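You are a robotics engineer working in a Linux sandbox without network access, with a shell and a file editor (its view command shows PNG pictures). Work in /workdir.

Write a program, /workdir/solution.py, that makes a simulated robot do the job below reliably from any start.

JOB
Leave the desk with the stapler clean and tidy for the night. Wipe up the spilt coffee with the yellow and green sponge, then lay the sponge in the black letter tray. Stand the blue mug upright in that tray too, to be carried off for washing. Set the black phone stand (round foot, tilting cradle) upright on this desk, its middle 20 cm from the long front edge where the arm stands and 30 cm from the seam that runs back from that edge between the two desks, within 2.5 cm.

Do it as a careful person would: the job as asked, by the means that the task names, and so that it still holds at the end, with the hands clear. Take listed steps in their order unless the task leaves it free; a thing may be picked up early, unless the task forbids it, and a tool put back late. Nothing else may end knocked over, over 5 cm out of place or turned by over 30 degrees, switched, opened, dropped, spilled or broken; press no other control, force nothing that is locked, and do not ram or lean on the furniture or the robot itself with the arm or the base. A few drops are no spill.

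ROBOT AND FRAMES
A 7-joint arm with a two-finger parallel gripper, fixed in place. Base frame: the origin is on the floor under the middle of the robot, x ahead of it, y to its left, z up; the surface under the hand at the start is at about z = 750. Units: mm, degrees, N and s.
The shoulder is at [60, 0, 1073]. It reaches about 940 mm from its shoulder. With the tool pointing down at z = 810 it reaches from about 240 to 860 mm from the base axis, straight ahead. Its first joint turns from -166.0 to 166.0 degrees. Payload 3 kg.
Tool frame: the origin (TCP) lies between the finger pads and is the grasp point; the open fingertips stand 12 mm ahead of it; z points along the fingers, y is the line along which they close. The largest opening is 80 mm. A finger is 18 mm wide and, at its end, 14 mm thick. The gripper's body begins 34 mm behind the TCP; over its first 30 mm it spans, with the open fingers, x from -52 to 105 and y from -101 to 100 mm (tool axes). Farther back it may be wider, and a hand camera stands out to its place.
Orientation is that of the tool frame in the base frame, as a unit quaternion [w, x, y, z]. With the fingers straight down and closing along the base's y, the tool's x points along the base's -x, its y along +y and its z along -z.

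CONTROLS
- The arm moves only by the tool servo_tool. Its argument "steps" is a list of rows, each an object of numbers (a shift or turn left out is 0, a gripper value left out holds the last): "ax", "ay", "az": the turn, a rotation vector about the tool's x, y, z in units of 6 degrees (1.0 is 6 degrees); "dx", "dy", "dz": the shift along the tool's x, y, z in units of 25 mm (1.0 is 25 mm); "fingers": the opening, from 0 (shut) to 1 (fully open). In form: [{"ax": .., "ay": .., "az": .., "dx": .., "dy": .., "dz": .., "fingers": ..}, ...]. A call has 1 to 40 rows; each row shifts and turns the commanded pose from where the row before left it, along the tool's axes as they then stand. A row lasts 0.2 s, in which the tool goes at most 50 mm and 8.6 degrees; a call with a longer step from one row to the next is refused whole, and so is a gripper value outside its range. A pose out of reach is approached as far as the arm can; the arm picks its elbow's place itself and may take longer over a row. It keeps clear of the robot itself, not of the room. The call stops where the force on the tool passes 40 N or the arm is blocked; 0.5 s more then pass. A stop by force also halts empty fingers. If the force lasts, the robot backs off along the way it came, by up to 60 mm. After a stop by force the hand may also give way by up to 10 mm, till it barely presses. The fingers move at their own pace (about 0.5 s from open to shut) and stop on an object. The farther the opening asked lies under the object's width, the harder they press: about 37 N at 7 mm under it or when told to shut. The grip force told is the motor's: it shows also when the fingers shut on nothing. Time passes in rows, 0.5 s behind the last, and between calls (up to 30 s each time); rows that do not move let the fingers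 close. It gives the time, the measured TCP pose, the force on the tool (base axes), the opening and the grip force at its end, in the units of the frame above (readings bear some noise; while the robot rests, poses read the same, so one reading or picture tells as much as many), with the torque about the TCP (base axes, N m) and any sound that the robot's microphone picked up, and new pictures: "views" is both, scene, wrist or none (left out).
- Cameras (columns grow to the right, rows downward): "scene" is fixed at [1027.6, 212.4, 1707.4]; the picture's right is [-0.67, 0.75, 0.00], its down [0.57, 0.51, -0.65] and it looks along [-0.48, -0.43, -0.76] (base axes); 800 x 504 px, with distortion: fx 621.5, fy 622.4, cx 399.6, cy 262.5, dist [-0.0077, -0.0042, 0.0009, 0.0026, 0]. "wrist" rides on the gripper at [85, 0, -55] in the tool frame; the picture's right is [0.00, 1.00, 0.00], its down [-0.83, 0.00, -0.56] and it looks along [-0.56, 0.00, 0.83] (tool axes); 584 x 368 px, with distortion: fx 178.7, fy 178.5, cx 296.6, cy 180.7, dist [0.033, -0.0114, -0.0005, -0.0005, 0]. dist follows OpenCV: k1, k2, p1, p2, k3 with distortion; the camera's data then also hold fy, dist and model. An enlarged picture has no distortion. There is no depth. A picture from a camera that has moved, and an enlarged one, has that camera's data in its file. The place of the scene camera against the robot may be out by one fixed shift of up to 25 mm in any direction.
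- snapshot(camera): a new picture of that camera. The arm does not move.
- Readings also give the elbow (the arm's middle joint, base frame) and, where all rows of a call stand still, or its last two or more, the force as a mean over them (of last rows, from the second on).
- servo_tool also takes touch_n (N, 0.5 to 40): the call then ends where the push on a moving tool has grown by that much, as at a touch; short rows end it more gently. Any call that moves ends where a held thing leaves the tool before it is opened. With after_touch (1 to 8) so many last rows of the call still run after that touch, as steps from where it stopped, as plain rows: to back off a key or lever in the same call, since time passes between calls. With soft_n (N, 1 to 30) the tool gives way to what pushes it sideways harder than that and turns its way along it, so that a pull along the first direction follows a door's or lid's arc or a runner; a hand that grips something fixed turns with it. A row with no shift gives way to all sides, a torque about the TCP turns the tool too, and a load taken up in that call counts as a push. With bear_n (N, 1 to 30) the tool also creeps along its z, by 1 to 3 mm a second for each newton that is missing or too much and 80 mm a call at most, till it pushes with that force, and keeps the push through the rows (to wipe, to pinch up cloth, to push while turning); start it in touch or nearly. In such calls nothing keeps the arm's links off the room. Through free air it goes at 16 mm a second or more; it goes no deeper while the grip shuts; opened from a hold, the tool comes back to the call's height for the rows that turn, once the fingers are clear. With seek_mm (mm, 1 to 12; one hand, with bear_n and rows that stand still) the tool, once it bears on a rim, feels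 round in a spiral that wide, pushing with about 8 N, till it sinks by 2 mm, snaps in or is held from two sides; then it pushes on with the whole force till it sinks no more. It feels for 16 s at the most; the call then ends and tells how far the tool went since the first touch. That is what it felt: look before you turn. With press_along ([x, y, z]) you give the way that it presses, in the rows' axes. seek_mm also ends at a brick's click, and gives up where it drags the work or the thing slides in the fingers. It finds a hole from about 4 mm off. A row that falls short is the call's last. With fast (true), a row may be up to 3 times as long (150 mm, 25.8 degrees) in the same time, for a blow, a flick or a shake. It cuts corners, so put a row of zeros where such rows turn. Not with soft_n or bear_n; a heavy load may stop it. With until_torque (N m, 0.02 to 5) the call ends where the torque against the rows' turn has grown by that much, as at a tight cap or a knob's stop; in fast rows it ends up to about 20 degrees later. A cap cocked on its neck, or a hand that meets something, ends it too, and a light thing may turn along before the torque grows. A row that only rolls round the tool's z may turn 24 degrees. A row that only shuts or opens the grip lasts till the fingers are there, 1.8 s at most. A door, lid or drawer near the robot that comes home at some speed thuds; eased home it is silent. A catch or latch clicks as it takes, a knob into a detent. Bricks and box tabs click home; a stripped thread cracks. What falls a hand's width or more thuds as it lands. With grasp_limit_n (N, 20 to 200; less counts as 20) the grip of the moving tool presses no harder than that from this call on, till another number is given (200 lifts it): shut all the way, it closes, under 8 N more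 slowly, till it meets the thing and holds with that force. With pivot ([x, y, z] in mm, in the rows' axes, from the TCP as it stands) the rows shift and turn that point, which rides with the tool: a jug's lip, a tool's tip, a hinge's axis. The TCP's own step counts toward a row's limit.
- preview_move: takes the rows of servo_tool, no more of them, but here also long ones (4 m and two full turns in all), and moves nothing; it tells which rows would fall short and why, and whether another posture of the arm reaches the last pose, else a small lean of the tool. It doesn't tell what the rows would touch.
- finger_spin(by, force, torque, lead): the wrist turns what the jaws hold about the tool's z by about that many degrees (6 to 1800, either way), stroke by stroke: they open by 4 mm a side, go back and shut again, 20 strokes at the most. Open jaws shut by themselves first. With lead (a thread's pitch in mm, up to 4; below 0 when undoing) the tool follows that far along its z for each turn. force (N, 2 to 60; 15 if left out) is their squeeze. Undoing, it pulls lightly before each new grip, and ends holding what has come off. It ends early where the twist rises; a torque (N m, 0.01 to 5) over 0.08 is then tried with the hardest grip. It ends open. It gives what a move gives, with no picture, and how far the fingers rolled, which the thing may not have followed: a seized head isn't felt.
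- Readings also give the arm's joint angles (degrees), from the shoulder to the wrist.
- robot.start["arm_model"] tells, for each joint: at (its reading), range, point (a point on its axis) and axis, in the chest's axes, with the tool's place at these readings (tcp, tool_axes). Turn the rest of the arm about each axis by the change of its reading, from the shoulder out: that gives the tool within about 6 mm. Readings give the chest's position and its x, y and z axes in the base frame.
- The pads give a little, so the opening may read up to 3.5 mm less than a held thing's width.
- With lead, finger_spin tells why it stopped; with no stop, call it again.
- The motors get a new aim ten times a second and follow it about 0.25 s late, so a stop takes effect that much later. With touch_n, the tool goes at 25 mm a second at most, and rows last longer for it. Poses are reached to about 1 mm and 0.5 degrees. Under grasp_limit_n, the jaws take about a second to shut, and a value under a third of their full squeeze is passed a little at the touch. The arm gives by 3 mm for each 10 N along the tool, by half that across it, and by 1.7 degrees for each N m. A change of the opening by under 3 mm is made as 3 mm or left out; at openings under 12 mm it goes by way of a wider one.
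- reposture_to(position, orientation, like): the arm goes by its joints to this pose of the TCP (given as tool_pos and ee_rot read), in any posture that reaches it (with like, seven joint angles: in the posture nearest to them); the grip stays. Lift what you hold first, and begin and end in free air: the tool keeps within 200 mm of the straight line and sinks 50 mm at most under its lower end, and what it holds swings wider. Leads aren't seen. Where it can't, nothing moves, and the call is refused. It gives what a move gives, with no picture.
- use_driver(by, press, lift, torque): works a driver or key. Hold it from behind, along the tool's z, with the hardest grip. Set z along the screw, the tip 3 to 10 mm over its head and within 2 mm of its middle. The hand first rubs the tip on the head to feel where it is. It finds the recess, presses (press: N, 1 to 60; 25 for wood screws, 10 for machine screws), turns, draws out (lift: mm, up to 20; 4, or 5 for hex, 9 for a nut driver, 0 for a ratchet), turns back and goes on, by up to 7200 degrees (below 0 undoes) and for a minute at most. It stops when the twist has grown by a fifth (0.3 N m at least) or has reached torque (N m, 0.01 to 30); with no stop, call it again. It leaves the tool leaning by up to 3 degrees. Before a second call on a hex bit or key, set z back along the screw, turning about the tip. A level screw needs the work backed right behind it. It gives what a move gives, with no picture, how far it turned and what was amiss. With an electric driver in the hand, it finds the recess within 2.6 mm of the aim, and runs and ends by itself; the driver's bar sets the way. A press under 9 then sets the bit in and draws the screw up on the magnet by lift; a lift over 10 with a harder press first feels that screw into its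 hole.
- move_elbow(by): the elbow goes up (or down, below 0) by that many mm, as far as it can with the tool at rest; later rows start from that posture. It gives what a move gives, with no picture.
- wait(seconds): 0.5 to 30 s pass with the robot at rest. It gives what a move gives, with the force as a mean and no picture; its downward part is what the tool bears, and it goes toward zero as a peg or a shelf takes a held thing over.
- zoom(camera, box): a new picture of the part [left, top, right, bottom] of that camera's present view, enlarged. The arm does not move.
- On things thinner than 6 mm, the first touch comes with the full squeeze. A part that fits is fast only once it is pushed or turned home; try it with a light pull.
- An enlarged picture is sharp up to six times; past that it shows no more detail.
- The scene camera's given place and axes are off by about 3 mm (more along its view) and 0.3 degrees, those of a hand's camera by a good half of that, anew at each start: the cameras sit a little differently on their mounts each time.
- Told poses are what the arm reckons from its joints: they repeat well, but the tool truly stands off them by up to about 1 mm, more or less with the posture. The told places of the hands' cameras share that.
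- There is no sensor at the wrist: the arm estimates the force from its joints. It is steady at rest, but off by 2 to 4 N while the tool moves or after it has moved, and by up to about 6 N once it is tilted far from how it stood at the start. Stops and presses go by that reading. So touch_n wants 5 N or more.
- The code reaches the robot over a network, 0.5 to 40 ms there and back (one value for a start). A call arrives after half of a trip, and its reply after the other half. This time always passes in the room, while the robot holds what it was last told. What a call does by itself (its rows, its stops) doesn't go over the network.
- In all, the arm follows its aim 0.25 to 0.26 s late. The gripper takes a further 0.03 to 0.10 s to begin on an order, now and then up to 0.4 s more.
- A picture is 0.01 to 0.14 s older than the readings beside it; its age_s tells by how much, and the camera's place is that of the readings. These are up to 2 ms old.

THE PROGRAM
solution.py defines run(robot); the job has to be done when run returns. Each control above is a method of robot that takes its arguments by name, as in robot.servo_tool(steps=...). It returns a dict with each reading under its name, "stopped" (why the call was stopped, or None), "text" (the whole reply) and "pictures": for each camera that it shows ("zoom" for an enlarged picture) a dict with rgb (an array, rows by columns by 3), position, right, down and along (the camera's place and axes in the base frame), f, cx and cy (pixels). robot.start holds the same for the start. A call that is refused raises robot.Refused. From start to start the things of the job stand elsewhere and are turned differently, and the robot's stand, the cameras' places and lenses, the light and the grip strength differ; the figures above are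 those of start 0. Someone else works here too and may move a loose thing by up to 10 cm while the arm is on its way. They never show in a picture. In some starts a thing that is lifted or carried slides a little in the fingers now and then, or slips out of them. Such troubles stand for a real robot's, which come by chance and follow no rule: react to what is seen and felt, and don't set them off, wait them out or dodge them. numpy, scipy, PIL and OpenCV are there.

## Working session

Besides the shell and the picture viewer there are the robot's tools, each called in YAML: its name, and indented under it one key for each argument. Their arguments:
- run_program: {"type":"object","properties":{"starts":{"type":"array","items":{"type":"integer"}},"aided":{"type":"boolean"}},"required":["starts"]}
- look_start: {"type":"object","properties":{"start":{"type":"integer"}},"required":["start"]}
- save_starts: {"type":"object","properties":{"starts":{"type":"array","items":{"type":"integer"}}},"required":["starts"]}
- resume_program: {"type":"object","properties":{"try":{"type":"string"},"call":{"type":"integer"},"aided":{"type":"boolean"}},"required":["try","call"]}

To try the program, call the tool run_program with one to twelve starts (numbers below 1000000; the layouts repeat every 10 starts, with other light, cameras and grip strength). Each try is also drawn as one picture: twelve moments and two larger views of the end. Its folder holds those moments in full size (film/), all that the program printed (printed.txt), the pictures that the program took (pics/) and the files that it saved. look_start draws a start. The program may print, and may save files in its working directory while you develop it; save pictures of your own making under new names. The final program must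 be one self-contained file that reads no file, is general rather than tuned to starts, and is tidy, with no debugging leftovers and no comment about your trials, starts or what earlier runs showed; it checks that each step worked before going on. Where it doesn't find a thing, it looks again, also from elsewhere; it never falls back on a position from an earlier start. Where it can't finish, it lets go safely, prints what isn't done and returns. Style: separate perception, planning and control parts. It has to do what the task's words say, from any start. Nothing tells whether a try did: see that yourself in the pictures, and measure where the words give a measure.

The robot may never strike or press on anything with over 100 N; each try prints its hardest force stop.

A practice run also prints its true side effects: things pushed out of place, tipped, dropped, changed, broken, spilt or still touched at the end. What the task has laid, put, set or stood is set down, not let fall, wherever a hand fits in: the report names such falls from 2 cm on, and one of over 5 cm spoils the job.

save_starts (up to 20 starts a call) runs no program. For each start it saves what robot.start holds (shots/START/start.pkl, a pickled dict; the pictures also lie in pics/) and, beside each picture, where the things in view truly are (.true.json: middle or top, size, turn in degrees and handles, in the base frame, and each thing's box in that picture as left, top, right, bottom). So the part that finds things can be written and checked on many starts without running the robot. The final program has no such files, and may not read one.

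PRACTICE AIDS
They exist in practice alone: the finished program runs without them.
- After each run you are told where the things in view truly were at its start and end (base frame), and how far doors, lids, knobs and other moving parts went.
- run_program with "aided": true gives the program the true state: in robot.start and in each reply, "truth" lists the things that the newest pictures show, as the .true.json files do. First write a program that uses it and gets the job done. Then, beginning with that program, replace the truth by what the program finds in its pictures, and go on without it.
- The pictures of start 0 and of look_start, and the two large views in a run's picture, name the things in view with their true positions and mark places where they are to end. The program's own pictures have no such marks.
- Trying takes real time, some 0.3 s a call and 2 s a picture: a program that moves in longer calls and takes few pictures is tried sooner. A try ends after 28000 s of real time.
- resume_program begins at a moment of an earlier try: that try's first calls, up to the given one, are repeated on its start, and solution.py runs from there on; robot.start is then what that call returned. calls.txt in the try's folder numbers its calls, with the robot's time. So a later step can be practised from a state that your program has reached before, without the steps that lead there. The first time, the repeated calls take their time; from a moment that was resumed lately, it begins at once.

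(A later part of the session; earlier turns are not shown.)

```bash
cd /workdir/dev && cat src/20_perception.py
```

```text
# ======================================================================================
# Perception
# ======================================================================================

def ramp(value, zero, one):
    return np.clip((value - zero) / (one - zero), 0.0, 1.0).astype(np.float32)


def blur(image, sigma):
    return cv2.GaussianBlur(image, (0, 0), sigma)


def disc(size):
    return cv2.getStructuringElement(cv2.MORPH_ELLIPSE, (size, size))


class View:
    """A picture freed of lens distortion and colour cast, with its camera.

    hidden lists convex parts (base frame) that stand between the camera and the desk. offset
    is how far the camera sits from its given place, along its own axes."""

    def __init__(self, picture, hidden=(), offset=(0.0, 0.0, 0.0)):
        self.axes = np.array([picture[name] for name in ("right", "down", "along")], float).T
        self.position = np.array(picture["position"], float) + self.axes @ offset
        self.focal = np.array([picture["f"], picture.get("fy") or picture["f"]], float)
        self.centre = np.array([picture["cx"], picture["cy"]], float)
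        rgb = np.asarray(picture["rgb"], np.float32)
        self.size = np.array(rgb.shape[1::-1])
        self.valid = np.ones(rgb.shape[:2], np.float32)
        if picture.get("dist") is not None:
            lens = np.vstack([np.column_stack([np.diag(self.focal), self.centre]), UP])
            rgb, self.valid = (cv2.undistort(image, lens, np.array(picture["dist"], float))
                               for image in (rgb, self.valid))
        self.valid = cv2.erode(((self.valid > 0.99) & (self.silhouette(hidden) == 0)).astype(np.float32), disc(9))
        self.grey = rgb.mean(2)
        seen = self.grey[self.valid > 0] if self.valid.any() else self.grey
        self.black, self.white = np.percentile(seen, (0.3, 80.0))
        neutral = (self.grey > 0.6 * self.white) & (rgb.max(2) < 250.0)
        cast = np.median(rgb[neutral] / self.grey[neutral][:, None], 0) if neutral.any() else 1.0
        self.colour = blur(rgb, 0.8) / cast
        self.clipped = rgb.max(2) >= 250.0
        self._evidence = {}

    def project(self, points):
        local = (points - self.position) @ self.axes
        return local[..., :2] / np.maximum(local[..., 2:], 1e-3) * self.focal + self.centre

    def on_level(self, pixels, z):
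        """Where the rays of these pixels meet the level z."""
        plane = (np.asarray(pixels, float) - self.centre) / self.focal
        rays = plane @ self.axes[:, :2].T + self.axes[:, 2]
        return self.position + rays * (z - self.position[2]) / np.minimum(rays[..., 2:], -1e-3)

    def sample(self, image, grid):
        """The image's values at a two-dimensional array of points; zero outside it."""
        pixels = np.clip(self.project(grid), -9.0, 9999.0).astype(np.float32)
        return cv2.remap(image, pixels, None, cv2.INTER_LINEAR)

    def outline(self, corners, near=8.0):
        """Pixels round a convex part, cut off where it passes behind the camera."""
        depth = (corners - self.position) @ self.axes[:, 2] - near
        ahead = depth > 0
        if not ahead.all():
            share = depth[ahead, None] / (depth[ahead, None] - depth[~ahead])
            cuts = corners[ahead, None] + (corners[~ahead] - corners[ahead, None]) * share[..., None]
            corners = np.vstack([corners[ahead], cuts.reshape(-1, 3)])
        return self.project(corners)

    def silhouette(self, parts, holes=(), corner=(0, 0), size=None, scale=1.0):
        """Mask of the parts less the holes, in a scaled window of the picture."""
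        mask = np.zeros((self.size if size is None else size)[::-1], np.uint8)
        for value, group in ((1, parts), (0, holes)):
            for corners in group:
                pixels = (self.outline(corners) - corner + 0.5) * scale - 0.5
                if len(pixels):
                    cv2.fillConvexPoly(mask, cv2.convexHull(np.round(pixels * 16).astype(np.int32)), value, shift=4)
        return mask

    def evidence(self, tint):
        """How surely each pixel has this tint, from 0 to 1."""
        if tint not in self._evidence:
            self._evidence[tint] = TINTS[tint](self) * self.valid
        return self._evidence[tint]

    def excess(self, more, less):
        """Logarithm of the ratio of two colour channels, damped where it is too dark to tell."""
        floor = 0.1 * self.white
        return np.log((self.colour[..., "rgb".index(more)] + floor) / (self.colour[..., "rgb".index(less)] + floor))


def blue(view):
    return ramp(view.excess("b", "r"), 0.18, 0.38) * ramp(view.excess("g", "r"), -0.02, 0.06)


def green_or_yellow(view):
    green = ramp(view.excess("g", "r"), 0.12, 0.28) * ramp(view.excess("g", "b"), 0.04, 0.16)
    yellow = ramp(view.excess("g", "b"), 0.14, 0.30) * ramp(view.excess("r", "g"), 0.26, 0.18)
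    return np.maximum(green, yellow)


def brown(view):
    return ramp(view.excess("r", "b"), 0.2, 0.45) * ramp(view.excess("r", "g"), 0.12, 0.24)


def black(view):
    level = (blur(view.grey, 0.7) - view.black) / max(view.white - view.black, 1.0)
    coloured = np.maximum.reduce([tint(view) for tint in (blue, green_or_yellow, brown)])
    return ramp(level, 0.48, 0.22) * (1.0 - coloured)


TINTS = {"blue": blue, "green or yellow": green_or_yellow, "brown": brown, "black": black}


# ---- The desk --------------------------------------------------------------------------

class Desk:
    """The desk's frame has its origin where the seam meets the front edge. u runs from
    that edge toward the partition, v from the seam along the edge."""

    def __init__(self, corner, inward, along, depth):
        self.corner, self.inward, self.along, self.depth = corner, inward, along, depth
        self.yaw = heading(inward)

    def point(self, u, v, z=DESK_Z):
        u, v, z = (np.asarray(value, float)[..., None] for value in (u, v, z))
        return self.corner + u * self.inward + v * self.along + (z - DESK_Z) * UP

    def uv(self, points):
        return (points - self.corner) @ self.inward, (points - self.corner) @ self.along

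    def holds(self, points, margin=0.0):
        u, v = self.uv(points)
        return (u > margin) & (u < self.depth - margin) & (v > margin) & (v < DESK_LENGTH - margin)


def level_grid(centre, half, step, z=DESK_Z):
    span = np.arange(-half, half + 1e-6, step)
    x, y = np.meshgrid(centre[0] + span, centre[1] + span, indexing="ij")
    return np.stack([x, y, np.full_like(x, z)], -1)


def thin_lines(view):
    """How surely each pixel lies on a thin dark line across a light surface."""
    grey = blur(view.grey, 0.6)
    filled = cv2.morphologyEx(grey, cv2.MORPH_CLOSE, disc(7 if view.focal[0] < 400 else 11))
    return ramp((filled - grey) / (filled + 1.0), 0.04, 0.14) * (filled > 0.5 * view.white) * view.valid


def blend(views, images, grid):
    """Mean of the images at the grid's points, over the views that see each point."""
    seen = sum(view.sample(view.valid, grid) for view in views)
    return sum(view.sample(image, grid) for view, image in zip(views, images)) / np.maximum(seen, 1.0)


def line_votes(points, weights, angle, reach=1300):
    """Weight of the points on each line at right angles to a heading, in 2 mm bins."""
    bins = np.round((points @ direction(angle) + reach) / 2.0).astype(int)
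    votes = np.bincount(np.clip(bins, 0, reach), weights, reach + 1)
    return np.convolve(votes, (0.5, 1.0, 0.5), "same"), np.arange(reach + 1) * 2.0 - reach


def find_desk(views, inside):
    """The desk's frame, from the seams and the front edge; inside is a point on the desk."""
    grid = level_grid((0.0, 0.0), 1200.0, 2.0)
    lines = [thin_lines(view) for view in views]
    weight = blend(views, lines, grid)
    points, weights = grid[weight > 0.1], weight[weight > 0.1]
    if len(points) < 200:
        return None

    def crossing(angle):
        """The rear seam lies beyond the things; the side seam is square to it."""
        ahead, offsets = line_votes(points, weights, angle)
        ahead *= offsets > inside @ direction(angle)
        aside, _ = line_votes(points, weights, angle + 90.0)
        aside *= np.abs(offsets) < 550.0
        return ahead.max() * aside.max(), angle, offsets[ahead.argmax()], offsets[aside.argmax()]

    rough = max(crossing(angle) for angle in heading(inside) + np.arange(-85.0, 85.0, 0.5))
    strength, yaw, rear, side = max(crossing(rough[1] + step) for step in np.arange(-0.6, 0.61, 0.1))
    if strength < 60.0 ** 2:
        return None
    inward, left = direction(yaw), direction(yaw + 90.0)

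    us = np.arange(rear - 900.0, rear - 300.0, 1.0)
    strip = (us[:, None, None] * inward + (side + np.arange(-900.0, 900.0, 3.0))[:, None] * left + DESK_Z * UP)
    on_seam = blend(views, lines, strip[:, 298:303]).max(1) > 0.15
    seam_start = np.argmax(np.cumsum((on_seam - 0.4)[::-1])[::-1])
    steps = []
    for view in views:
        layer = blur(np.log(view.sample(view.grey, strip) + 0.15 * view.white), 1.5)
        seen = cv2.erode(view.sample(view.valid, strip), disc(9)) > 0.99
        steps.append(ramp(np.abs(np.gradient(layer, axis=0)), 0.003, 0.05) * seen)
    edge = np.mean(steps, 0).sum(1) * (np.abs(us - us[seam_start]) < 25.0)
    if edge.max() < 10.0:
        return None
    front = np.average(us, weights=np.maximum(edge - 0.7 * edge.max(), 0.0) * (np.abs(us - us[edge.argmax()]) < 8.0))
    along = left * np.sign(inside @ left - side)
    return Desk(front * inward + side * left + DESK_Z * UP, inward, along, rear - front)


def measure_depth(views, desk):
    """The rear seam's distance from the front edge, from close views."""
    us = desk.depth + np.arange(-14.0, 14.1, 0.5)
    strip = desk.point(*np.meshgrid(us, np.arange(0.0, DESK_LENGTH, 2.0), indexing="ij"))
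    votes = blend(views, [thin_lines(view) for view in views], strip).sum(1)
    return np.average(us, weights=np.maximum(votes - 0.7 * votes.max(), 0.0)) if votes.max() > 30.0 else desk.depth


# ---- The things ------------------------------------------------------------------------

Sighting = namedtuple("Sighting", "pose match seen")


class Window:
    """The part of a view round a thing, for comparing its silhouette with the picture."""

    def __init__(self, view, kind, centre, slack):
        self.view, self.kind = view, kind
        half = kind.radius + slack
        pixels = view.outline(centre + block((-half, half), (-half, half), (-10.0, kind.height + 20.0)))
        pixels = np.clip(pixels, 0, view.size) if len(pixels) else np.zeros((1, 2))
        self.corner, end = pixels.min(0).astype(int), pixels.max(0).astype(int)
        self.empty = (end - self.corner).min() < 8
        if self.empty:
            return
        pixels_across = 2 * kind.radius * view.focal[0] / np.linalg.norm(centre - view.position)
        self.scale = min(150.0 / pixels_across, 3.0, 500.0 / (end - self.corner).max())
        method = cv2.INTER_AREA if self.scale < 1.0 else cv2.INTER_LINEAR
        self.evidence, self.valid = (
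            cv2.resize(image[self.corner[1]:end[1], self.corner[0]:end[0]], None, None, self.scale, self.scale, method)
            for image in (view.evidence(kind.tint), view.valid))
        self.weight = min(1.0, 1.0 / self.scale)

    def compare(self, pose):
        """Weighted areas: tint within the silhouette, tint just outside it, the seen part of
        the silhouette, and all of it."""
        mask = self.view.silhouette([apply(pose, part) for part in self.kind.parts],
                                    [apply(pose, hole) for hole in self.kind.holes],
                                    self.corner, self.evidence.shape[::-1], self.scale)
        x, y, w, h = cv2.boundingRect(mask)
        area = np.s_[max(y - 6, 0):y + h + 6, max(x - 6, 0):x + w + 6]
        mask, evidence = mask[area], self.evidence[area]
        within = float((evidence * mask).sum())
        around = float((evidence * cv2.dilate(mask, np.ones((11, 11), np.uint8))).sum()) - within
        return self.weight * np.array([within, around, (self.valid[area] * mask).sum(), mask.sum()])


def climb(score, start, steps, rounds=5):
    """Pattern search for the values with the highest score."""
    best, steps = np.array(start, float), np.array(steps, float)
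    top = score(best)
    moves = np.vstack([np.eye(len(best)), -np.eye(len(best))])
    for _ in range(rounds):
        for _ in range(12):
            before = top
            for move in moves:
                value = score(best + move * steps)
                if value > top:
                    top, best = value, best + move * steps
            if top == before:
                break
        steps /= 2.0
    return top, best


def fit(kind, views, make_pose, groups, steps, slack):
    """The pose, among those that make_pose gives, whose silhouettes match the views best.
    The search sets out from the two best guesses of each group."""
    centre = np.mean([place(make_pose(*group[0])) for group in groups], 0)
    windows = [window for window in (Window(view, kind, centre, slack) for view in views) if not window.empty]
    if not windows:
        return Sighting(make_pose(*groups[0][0]), 0.0, 0.0)

    def areas(values):
        pose = make_pose(*values)
        return sum(window.compare(pose) for window in windows)

    def score(values):
        within, around, seen, whole = areas(values)
        return within / (seen + around + 0.1 * (whole - seen) + 1.0)

    rough = [climb(score, guess, steps, 2) for group in groups for guess in sorted(group, key=score)[-2:]]
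    fine = [climb(score, values, np.array(steps) / 2.0) for _, values in sorted(rough, key=lambda found: found[0])[-3:]]
    best = max(fine, key=lambda found: found[0])[1]
    within, around, seen, whole = areas(best)
    return Sighting(make_pose(*best), within / max(seen + around, 1.0), seen / max(whole, 1.0))


def fit_standing(kind, views, spots, rest):
    """The thing near one of the spots and turned any way; rest is its pose at the origin."""
    def make_pose(x, y, yaw):
        return standing(x, y, 0.0, yaw) @ rest

    spots = np.atleast_2d(spots)[:, :2]
    yaws = np.arange(0.0, kind.turns, 20.0)
    steps = (4.0 + kind.radius / 15.0, 4.0 + kind.radius / 15.0, 10.0)
    first = fit(kind, views, make_pose, [[(x, y, yaw) for yaw in yaws] for x, y in spots], steps,
                50.0 + np.abs(spots - spots.mean(0)).max())
    x, y, _ = place(first.pose @ inverse(rest))
    return fit(kind, views, make_pose, [[(x, y, yaw)] for yaw in yaws], steps, 40.0)


def fit_near(kind, views, pose):
    """The thing on the same level as this pose, and only a little shifted or turned."""
    x, y, _ = place(pose)
    return fit(kind, views, lambda dx, dy, yaw: standing(x + dx, y + dy, 0.0, yaw) @ shift(-x, -y, 0.0) @ pose,
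               [[(0.0, 0.0, 0.0)]], (4.0, 4.0, 6.0), 40.0)


def fit_held(kind, view, tool, hold):
    """The thing between the fingers, where it can slide along the pads and turn between them."""
    kind = kind._replace(parts=SQUEEZED_SPONGE) if kind.name == "sponge" else kind
    return fit(kind, [view], lambda x, z, angle: tool @ shift(x, 0.0, z) @ turn("y", angle) @ hold,
               [[(0.0, 0.0, 0.0)]], (2.0, 2.0, 3.0), 40.0)


def camera_offset(kind, views, pose):
    """How far the hand's camera sits from its given place, from the ways in which a thing seems
    to shift between views with the hand turned round; None if the views do not agree."""
    rows, seeming = [], []
    for view in views:
        sighting = fit_near(kind, [view], pose)
        if sighting.match < 0.8:
            return None
        ray = place(sighting.pose) + kind.height * UP - view.position
        rows.append(np.hstack([np.eye(2), np.outer(ray[:2] / ray[2], view.axes[2]) - view.axes[:2]]))
        seeming.append(place(sighting.pose)[:2])
    rows, seeming = np.vstack(rows), np.concatenate(seeming)
    solution = np.linalg.lstsq(rows, seeming, rcond=None)[0]
    agree = np.abs(rows @ solution - seeming).max() < 2.0 and np.linalg.norm(solution[2:]) < 10.0
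    return solution[2:] if agree else None


def patches(views, tint, z, smallest):
    """Middles of the patches of a tint on the level z, with their areas; largest first."""
    grid = level_grid((0.0, 0.0), 1200.0, 4.0, z)
    found = []
    for view in views:
        mask = (view.sample(view.evidence(tint), grid) > 0.5).astype(np.uint8)
        count, labels = cv2.connectedComponents(cv2.morphologyEx(mask, cv2.MORPH_CLOSE, disc(5)))
        found += [(16.0 * (labels == label).sum(), grid[labels == label].mean(0)) for label in range(1, count)]
    return [point for area, point in sorted(found, key=lambda patch: -patch[0]) if area > smallest]


def black_spots(views, area, radius, apart, z):
    """Middles of the discs of this radius that are black in the views, blackest first.
    area tells which points of the level z are to be searched."""
    step = max(2.0, radius / 20.0)
    grid = level_grid(np.mean([view.position for view in views], 0), 1000.0, step, z)
    dark = blend(views, [view.evidence("black") for view in views], grid) * area(grid)
    kernel = disc(int(2 * radius / step) | 1).astype(np.float32)
    cover = cv2.filter2D(dark.astype(np.float32), -1, kernel / kernel.sum())
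    spots = []
    while cover.max() > 0.4 and len(spots) < 16:
        spots.append(grid[np.unravel_index(cover.argmax(), cover.shape)])
        cover[np.linalg.norm(grid - spots[-1], axis=-1) < apart] = 0.0
    return spots


def find_spill(views, desk):
    """Points that cover the largest brown patch on the desk, or None."""
    grid = level_grid(desk.point(desk.depth / 2, DESK_LENGTH / 2), 660.0, 2.0)
    stain = blend(views, [view.evidence("brown") for view in views], grid) * desk.holds(grid)
    count, labels, stats, _ = cv2.connectedComponentsWithStats(
        cv2.morphologyEx((stain > 0.3).astype(np.uint8), cv2.MORPH_CLOSE, disc(15)))
    if count < 2 or stats[1:, cv2.CC_STAT_AREA].max() * 4.0 < 500.0:
        return None
    return grid[labels == 1 + stats[1:, cv2.CC_STAT_AREA].argmax()]


def coffee_left(view, spill):
    """How much browner than the desk round it the worst part of the spill's place still is,
    and which share of that place the view shows."""
    grid = level_grid(spill.mean(0), 100.0, 2.0)
    away = cKDTree(spill).query(grid)[0]
    bare = view.valid * (1.0 - np.maximum.reduce([view.evidence(tint) for tint in ("blue", "green or yellow", "black")]))
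    seen = view.sample(cv2.erode(bare, disc(5)), grid) > 0.7
    on, beside = seen & (away < 6.0), seen & (away > 12.0) & (away < 40.0)
    if not on.any() or not beside.any():
        return 0.0, 0.0
    brownness = view.sample(view.excess("r", "b"), grid)
    brownness = blur((brownness - np.median(brownness[beside])) * seen, 2.0)
    return float(brownness[on].max()), on.sum() / (away < 6.0).sum()


def raised_points(views, centre, half=170.0):
    """Points on whatever rises from the desk round centre, by matching the views level by level."""
    details = []
    for view in views:
        level = np.log(view.grey + 0.1 * view.white)
        details.append((blur(level, 1.5) - blur(level, 4.0)) * view.valid)
    heights = np.arange(-4.0, 100.0, 2.0)
    agreement = []
    for height in heights:
        grid = level_grid(centre, half, 1.5, DESK_Z + height)
        layers = np.array([view.sample(detail, grid) for view, detail in zip(views, details)])
        agreement.append(blur(layers.mean(0) ** 2, 2.5) / (blur((layers ** 2).mean(0), 2.5) + 0.008 ** 2))
    grid[..., 2] = DESK_Z + heights[np.argmax(agreement, 0)]
    sure = (np.max(agreement, 0) > 0.75) & (grid[..., 2] > DESK_Z + 8.0)
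    return grid[cv2.morphologyEx(sure.astype(np.uint8), cv2.MORPH_OPEN, disc(3)) > 0]
```

```bash
cd /workdir/dev && cat src/30_planning.py
```

```text
# ======================================================================================
# Planning
# ======================================================================================

LEAST_CLEARANCE = 4.0
AMPLE_CLEARANCE = 20.0
TRAVEL_CLEARANCE = 16.0
LONGEST_STRETCH = 714.0

# tool: the hand's pose in the thing's frame. hold: the thing's pose in the tool frame, once
# gripped. closed: the opening to ask for. width: what the opening should then read.
Grip = namedtuple("Grip", "tool hold opening closed width cost")
Load = namedtuple("Load", "kind hold")


def azimuth(tool):
    return heading(place(tool) - SHOULDER)


def twist(tool):
    """The hand's yaw against the arm's direction, unwrapped as the last joint's range allows."""
    return wrap(heading(tool[..., :3, 1]) - 90.0 - azimuth(tool), -135.0)


def tilt_of(tool):
    return np.degrees(np.arctan2(-tool[..., 2, 0], -tool[..., 2, 2]))


def reach_margin(tool):
    """How far poses lie inside the arm's stretch and its wrist's ranges, roughly in mm."""
    axis = tool[..., :3, 2]
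    wrist = place(tool) - WRIST_TO_TCP * axis - SHOULDER
    along = (wrist * axis).sum(-1)
    across = np.linalg.norm(wrist - along[..., None] * axis, axis=-1) - WRIST_OFFSET
    stretch = np.hypot(along, across)
    corner = np.arccos(np.clip((stretch ** 2 + FOREARM ** 2 - UPPER_ARM ** 2) / (2 * stretch * FOREARM), -1.0, 1.0))
    bend = np.degrees(np.arctan2(across, along) - corner) - FOREARM_CRANK
    roll = twist(tool)
    return np.minimum.reduce([LONGEST_STRETCH - stretch, stretch - 240.0, 2.0 * (bend + 27.0),
                              2.0 * (roll + 105.0), 2.0 * (195.0 - roll)])


@functools.lru_cache(maxsize=None)
def finger_points(opening):
    return surface_points(fingers(opening), 6.0)


def body_points(opening, load=None):
    """Points over the hand and what it holds, in the tool frame."""
    held = [apply(load.hold, load.kind.points)] if load else []
    return np.vstack([HAND_POINTS, finger_points(round(opening))] + held)


class Room:
    """The desk and what stands on it: the things of the job, and points on all the rest."""

    def __init__(self, desk):
        self.desk = desk
        self.things = {}
        self.clutter = np.empty((0, 3))

    def add_clutter(self, points):
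        """Adds the raised points that belong to no thing of the job, filled in down to the desk."""
        for name, pose in self.things.items():
            points = points[cKDTree(apply(pose, KINDS[name].points)).query(points)[0] > 11.0]
        points = points[self.desk.holds(points, 10.0)]
        points = np.vstack([self.clutter] + [points - depth * UP for depth in np.arange(0.0, 100.0, 6.0)])
        points = points[points[:, 2] > DESK_Z]
        self.clutter = points[np.unique(np.round(points / 3.0), axis=0, return_index=True)[1]]

    def gauge(self, body, without=()):
        """A function that gives the clearance of a body (tool frame) at a stack of tool poses."""
        solid = np.vstack([[SHOULDER * UP * 9.0], self.clutter] + [
            apply(pose, KINDS[name].points) for name, pose in self.things.items() if name not in without])
        tree, top = cKDTree(solid), solid[1:, 2].max(initial=DESK_Z)

        def clearance(tools):
            points = apply(tools, body)
            u, z = self.desk.uv(points)[0], points[..., 2]
            partition = np.maximum(self.desk.depth - PARTITION_BEFORE_SEAM - u, z - DESK_Z - PARTITION_HEIGHT)
            chairs = np.maximum(u + CHAIRS_FROM_EDGE, z - CHAIRS_TOP)
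            gaps = np.minimum(np.minimum(partition, chairs), 2.0 * AMPLE_CLEARANCE)
            low = z < top + AMPLE_CLEARANCE
            gaps[low] = np.minimum(gaps[low], tree.query(points[low], distance_upper_bound=1.5 * AMPLE_CLEARANCE)[0])
            return gaps.min(-1)

        return clearance


def comfort(clearance, reach):
    """Worth of a pose by its margins; minus infinity where one of them is too small."""
    worth = 2.0 * np.minimum(clearance, AMPLE_CLEARANCE) + 0.5 * np.minimum(reach, 30.0)
    return np.where((clearance >= LEAST_CLEARANCE) & (reach >= 0.0), worth, -np.inf)


# ---- Paths -----------------------------------------------------------------------------

def between(start, end, step=15.0):
    """Tool poses along a straight line, bent outward where it would come close to the robot."""
    swing = wrap(azimuth(end) - azimuth(start))
    yaw_change = swing + twist(end) - twist(start)
    tilt_change = tilt_of(end) - tilt_of(start)
    length = max(np.linalg.norm(place(end) - place(start)), 3.5 * np.hypot(yaw_change, tilt_change))
    share = np.linspace(0.0, 1.0, int(length / step) + 2)
    points = place(start) + share[:, None] * (place(end) - place(start))
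    radius = np.linalg.norm((points - SHOULDER)[:, :2], axis=1)
    least = min(radius[0], radius[-1], 380.0)
    points[:, :2] = SHOULDER[:2] + (points - SHOULDER)[:, :2] * np.maximum(least / radius, 1.0)[:, None]
    return tool_pose(points, azimuth(start) + twist(start) + share * yaw_change, tilt_of(start) + share * tilt_change)


def through(poses, step=15.0):
    return np.concatenate([poses[0][None]] + [between(a, b, step)[1:] for a, b in zip(poses, poses[1:])])


def plan_route(room, start, end, body):
    """Poses from start to end that rise just enough to clear everything on the way, or None."""
    clearance = room.gauge(body)

    def backed_off(tool):
        points = apply(tool, body)
        depth = room.desk.uv(points[points[:, 2] < DESK_Z + PARTITION_HEIGHT + 10.0])[0].max(initial=0.0)
        return moved(tool, -max(depth + 45.0 - room.desk.depth, 0.0) * room.desk.inward)

    line = through([start, backed_off(start), backed_off(end), end])
    along = np.r_[0.0, np.cumsum(np.linalg.norm(np.diff(place(line), axis=0), axis=1))]
    at_ends = np.maximum(clearance(np.array([start, end])), 0.5) - 0.5
    wanted = np.minimum.reduce([np.full(len(line), TRAVEL_CLEARANCE), at_ends[0] + 0.3 * along,
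                                at_ends[1] + 0.3 * (along[-1] - along)])
    rise = np.zeros(len(line))
    blocked = clearance(line) < wanted
    while blocked.any():
        rise[blocked] += 10.0
        if rise.max() > 300.0:
            return None
        blocked[blocked] = clearance(moved(line[blocked], rise[blocked, None] * UP)) < wanted[blocked]
    steps_apart = np.abs(np.arange(len(line))[:, None] - np.arange(len(line)))
    rise = (rise - 20.0 * np.maximum(steps_apart - 1, 0)).max(1)
    return np.concatenate([start[None], moved(line, rise[:, None] * UP), end[None]])


def plan_viewpoint(room, target, height, body, side=0.0, back=0.0, aim=10.0, about=0.0):
    """A tool pose from which the hand's camera looks at the target from this height, as nearly
    from above as can be but for the offsets side and back; aim turns the camera past it, and
    about turns the hand round."""
    facing = heading(target - SHOULDER)
    further, swing, lift = combinations(np.arange(-150.0, 420.0, 15.0), (0.0, -25.0, 25.0), (0.0, 12.0))
    camera = target + height * UP - (back + further)[:, None] * direction(facing) + side * direction(facing + 90.0)
    ahead = ((target - camera) * direction(facing + about + swing)).sum(1)
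    tilt = np.clip(np.degrees(np.arctan2(ahead, height)) - CAMERA_SLANT + aim, -20.0, 15.0) + lift
    tools = tool_pose(camera, facing + about + swing, tilt) @ shift(*-CAMERA_AT)
    clearance = room.gauge(body)
    return next((tool for tool in tools[np.argsort(np.abs(further) + np.abs(swing) + 3.0 * lift)]
                 if reach_margin(tool) > 8.0 and clearance(tool) > TRAVEL_CLEARANCE), None)


# ---- Grasps ----------------------------------------------------------------------------

def sponge_grips():
    """Across its width, squeezed only as far as it needs."""
    for yaw, tilt in itertools.product((0.0, 180.0), (0.0, -8.0, 8.0, -16.0, 16.0, -24.0, 24.0)):
        tool = tool_pose((0.0, 0.0, 22.0 + 0.1 * abs(tilt)), yaw, tilt)
        yield Grip(tool, inverse(tool), FULL_OPENING, SPONGE_SQUEEZED_TO - 3.0, SPONGE_SQUEEZED_TO, 0.4 * abs(tilt))


def mug_grips():
    """By the wall, one finger inside, away from the handle."""
    for angle, side, tilt in itertools.product(np.arange(60.0, 301.0, 15.0), (-90.0, 90.0),
                                               (0.0, -10.0, 10.0, -18.0, 18.0, -25.0, 25.0, 32.0)):
        tool = tool_pose((MUG_RADIUS - 2.0) * direction(angle) + (MUG_HEIGHT - 16.0) * UP, angle + side, tilt)
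        yield Grip(tool, inverse(tool), 36.0, 0.0, 6.0, 0.3 * abs(tilt) + 3.0 * abs(np.sin(np.radians(angle))))


def stand_grips():
    """By the cradle's plate. Fingers that close askew of its faces turn it square to them;
    fingers that close nearly along it take it by its edges."""
    for yaw, tilt, z, short in itertools.product(np.arange(0.0, 360.0, 4.0), (0, 12, 18, 22, 26, 30, 35, 40, 45),
                                                 (53.0, 57.0, 61.0), (0.0, 6.0)):
        skew = abs(wrap(2.0 * yaw) / 2.0)
        cost = 0.1 * tilt + 0.8 * (z - 53.0) + 0.4 * short
        tool = tool_pose(np.array([0.0, STAND_PLATE_Y, z]) - short * direction(yaw), yaw, tilt)
        if skew <= 56.0:
            square = 180.0 * round(yaw / 180.0)
            held = tool_pose(np.array([0.0, STAND_PLATE_Y, z]) - short * direction(square), square, tilt)
            yield Grip(tool, inverse(held), 36.0 + 12.0 * (skew // 16.0), 0.0, 9.0, cost + 0.18 * skew)
        elif skew >= 68.0:
            tool = moved(tool, (0.0, 3.0, 0.0))
            yield Grip(tool, inverse(tool), 74.0, 0.0, 51.0, cost + 5.0 + 0.4 * (90.0 - skew) + 0.6 * short)


@functools.lru_cache(maxsize=None)
def grips_of(name):
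    return list({"sponge": sponge_grips, "mug": mug_grips, "phone stand": stand_grips}[name]())


def hover_over(kind, pose, tool):
    """The tool raised till its fingertips are well above the thing."""
    top = apply(pose, kind.points)[:, 2].max()
    return moved(tool, (top + 45.0 - place(tool)[..., 2:]) * UP)


def rank_grips(room, kind):
    """(worth, grip) for the grips that the hand has room and reach for, best first."""
    pose, grips, own = room.things[kind.name], grips_of(kind.name), cKDTree(kind.points)
    tools = pose @ np.array([grip.tool for grip in grips])
    reach = np.minimum(reach_margin(tools), reach_margin(hover_over(kind, pose, tools)))
    gauges = {opening: room.gauge(body_points(opening), [kind.name]) for opening in {grip.opening for grip in grips}}
    ranked = [(float(comfort(gauges[grip.opening](tool), margin)) - grip.cost, grip)
              for grip, tool, margin in zip(grips, tools, reach) if margin >= 0.0]
    for worth, grip in sorted(ranked, key=lambda entry: -entry[0]):
        if worth > -np.inf and own.query(apply(grip.tool, HAND_POINTS))[0].min() > LEAST_CLEARANCE:
            yield worth, grip


# ---- Places ----------------------------------------------------------------------------

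def tray_gap(tray, points):
    """Distance of points inside the tray from its nearest wall."""
    local = np.abs(apply(inverse(tray), points))
    return np.minimum(TRAY_HALF_X - local[..., 0], TRAY_HALF_Y - local[..., 1]) - TRAY_WALL


def tray_places(room, kind):
    """Poses for a thing on the tray's floor, and what speaks against each. The sponge leaves
    the mug a place within reach."""
    tray = room.things["tray"]
    x, y, yaw = combinations(np.arange(-72.0, 73.0, 12.0), np.arange(-120.0, 121.0, 15.0), np.arange(0.0, 360.0, 15.0))
    poses = tray @ standing(x, y, TRAY_FLOOR, yaw)
    corners = np.vstack(kind.parts)
    outline = apply(poses, corners[ConvexHull(corners[:, :2]).vertices])
    gap = tray_gap(tray, outline).min(-1)
    cost = 0.5 * np.maximum(25.0 - gap, 0.0)
    if kind.name == "sponge":
        free = place(poses[(yaw == 0.0) & (tray_gap(tray, place(poses)) > MUG_RADIUS + 18.0)])
        beyond = np.abs(apply(inverse(poses), free)[..., :2]) - (SPONGE_LENGTH / 2, SPONGE_WIDTH / 2)
        left_over = np.linalg.norm(np.maximum(beyond, 0.0), axis=-1) > MUG_RADIUS + 25.0
        nearest = np.where(left_over, np.linalg.norm((free - SHOULDER)[:, :2], axis=1), 2000.0).min(1)
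        cost += 0.4 * np.maximum(nearest - 800.0, 0.0)
    usable = (gap > 12.0) & room.desk.holds(place(poses), 50.0)
    return poses[usable], cost[usable]


def goal_places(room):
    """Poses for the phone stand at its goal; it may face any way."""
    yaws = np.arange(0.0, 360.0, 10.0)
    return standing(*room.desk.point(GOAL_FROM_EDGE, GOAL_FROM_SEAM), yaws), np.zeros(len(yaws))


def rank_places(room, load, opening, places, start, count=60):
    """(worth, tool pose) for setting the load down at the places, best first."""
    poses, cost = places
    tools = poses @ inverse(load.hold)
    reach = np.minimum(reach_margin(tools), reach_margin(moved(tools, 90.0 * UP)))
    cost = cost + 0.03 * np.abs(twist(tools) - twist(start)) + 0.01 * distance(tools, start)
    order = np.argsort(cost - comfort(AMPLE_CLEARANCE, reach))[:(reach >= 0.0).sum()]
    clearance = room.gauge(body_points(opening, load), [load.kind.name])
    ranked = []
    for batch in (order[i:i + count] for i in range(0, min(len(order), 8 * count), count)):
        gaps = clearance(tools[batch])
        ranked += [entry for entry in zip(comfort(gaps, reach[batch]) - cost[batch], tools[batch]) if entry[0] > -np.inf]
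        if gaps.max() > 12.0:
            break
    ranked.sort(key=lambda entry: -entry[0])
    return [(worth, tool) for worth, tool in ranked[:count]
            if reach_margin(between(moved(start, 60.0 * UP), moved(tool, 60.0 * UP), 40.0)).min() > -5.0]


def plan_transfers(room, kind, places):
    """(worth, grip, tool pose at the place) for taking a thing to one of the places, best first."""
    plans = []
    for worth, grip in rank_grips(room, kind):
        if len(plans) >= 16 or (len(plans) >= 5 and max(plan[0] for plan in plans) > worth + 45.0):
            break
        start = room.things[kind.name] @ grip.tool
        for place_worth, tool in rank_places(room, Load(kind, grip.hold), grip.opening, places, start, 24)[:1]:
            plans.append((worth + place_worth, grip, tool))
    return sorted(plans, key=lambda plan: -plan[0])


# ---- Wiping ----------------------------------------------------------------------------

def plan_wipes(room, load, opening, spill):
    """Tool poses at the turns of one round of strokes over the spill, for each way that the
    sponge can be turned; best first."""
    clearance = room.gauge(body_points(opening, load), ["sponge"])
    plans = []
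    for yaw, overrun in zip(*combinations(np.arange(0.0, 360.0, 15.0), (25.0, 10.0, -10.0))):
        frame = standing(*spill.mean(0), yaw)
        local = apply(inverse(frame), spill)
        low, high = local.min(0), local.max(0)
        inset = min(16.0, (high[1] - low[1]) / 2)
        lanes = np.linspace(low[1] + inset, high[1] - inset, int((high[1] - low[1] - 2 * inset) / 22.0) + 2)
        ends = (low[0] - overrun, high[0] + overrun, low[0] - overrun)
        x, y = np.array([(end, lane) for lane in lanes for end in ends]).T
        tools = frame @ shift(x, y, 0.0) @ inverse(load.hold)
        worth = comfort(clearance(through(tools, 30.0)).min(), reach_margin(tools).min())
        if worth > -np.inf and room.desk.holds(place(tools), 20.0).all():
            plans.append((worth + 0.3 * overrun - 0.02 * abs(twist(tools[0]) - 45.0) - len(lanes), tools))
    return [tools for _, tools in sorted(plans, key=lambda plan: -plan[0])]
```

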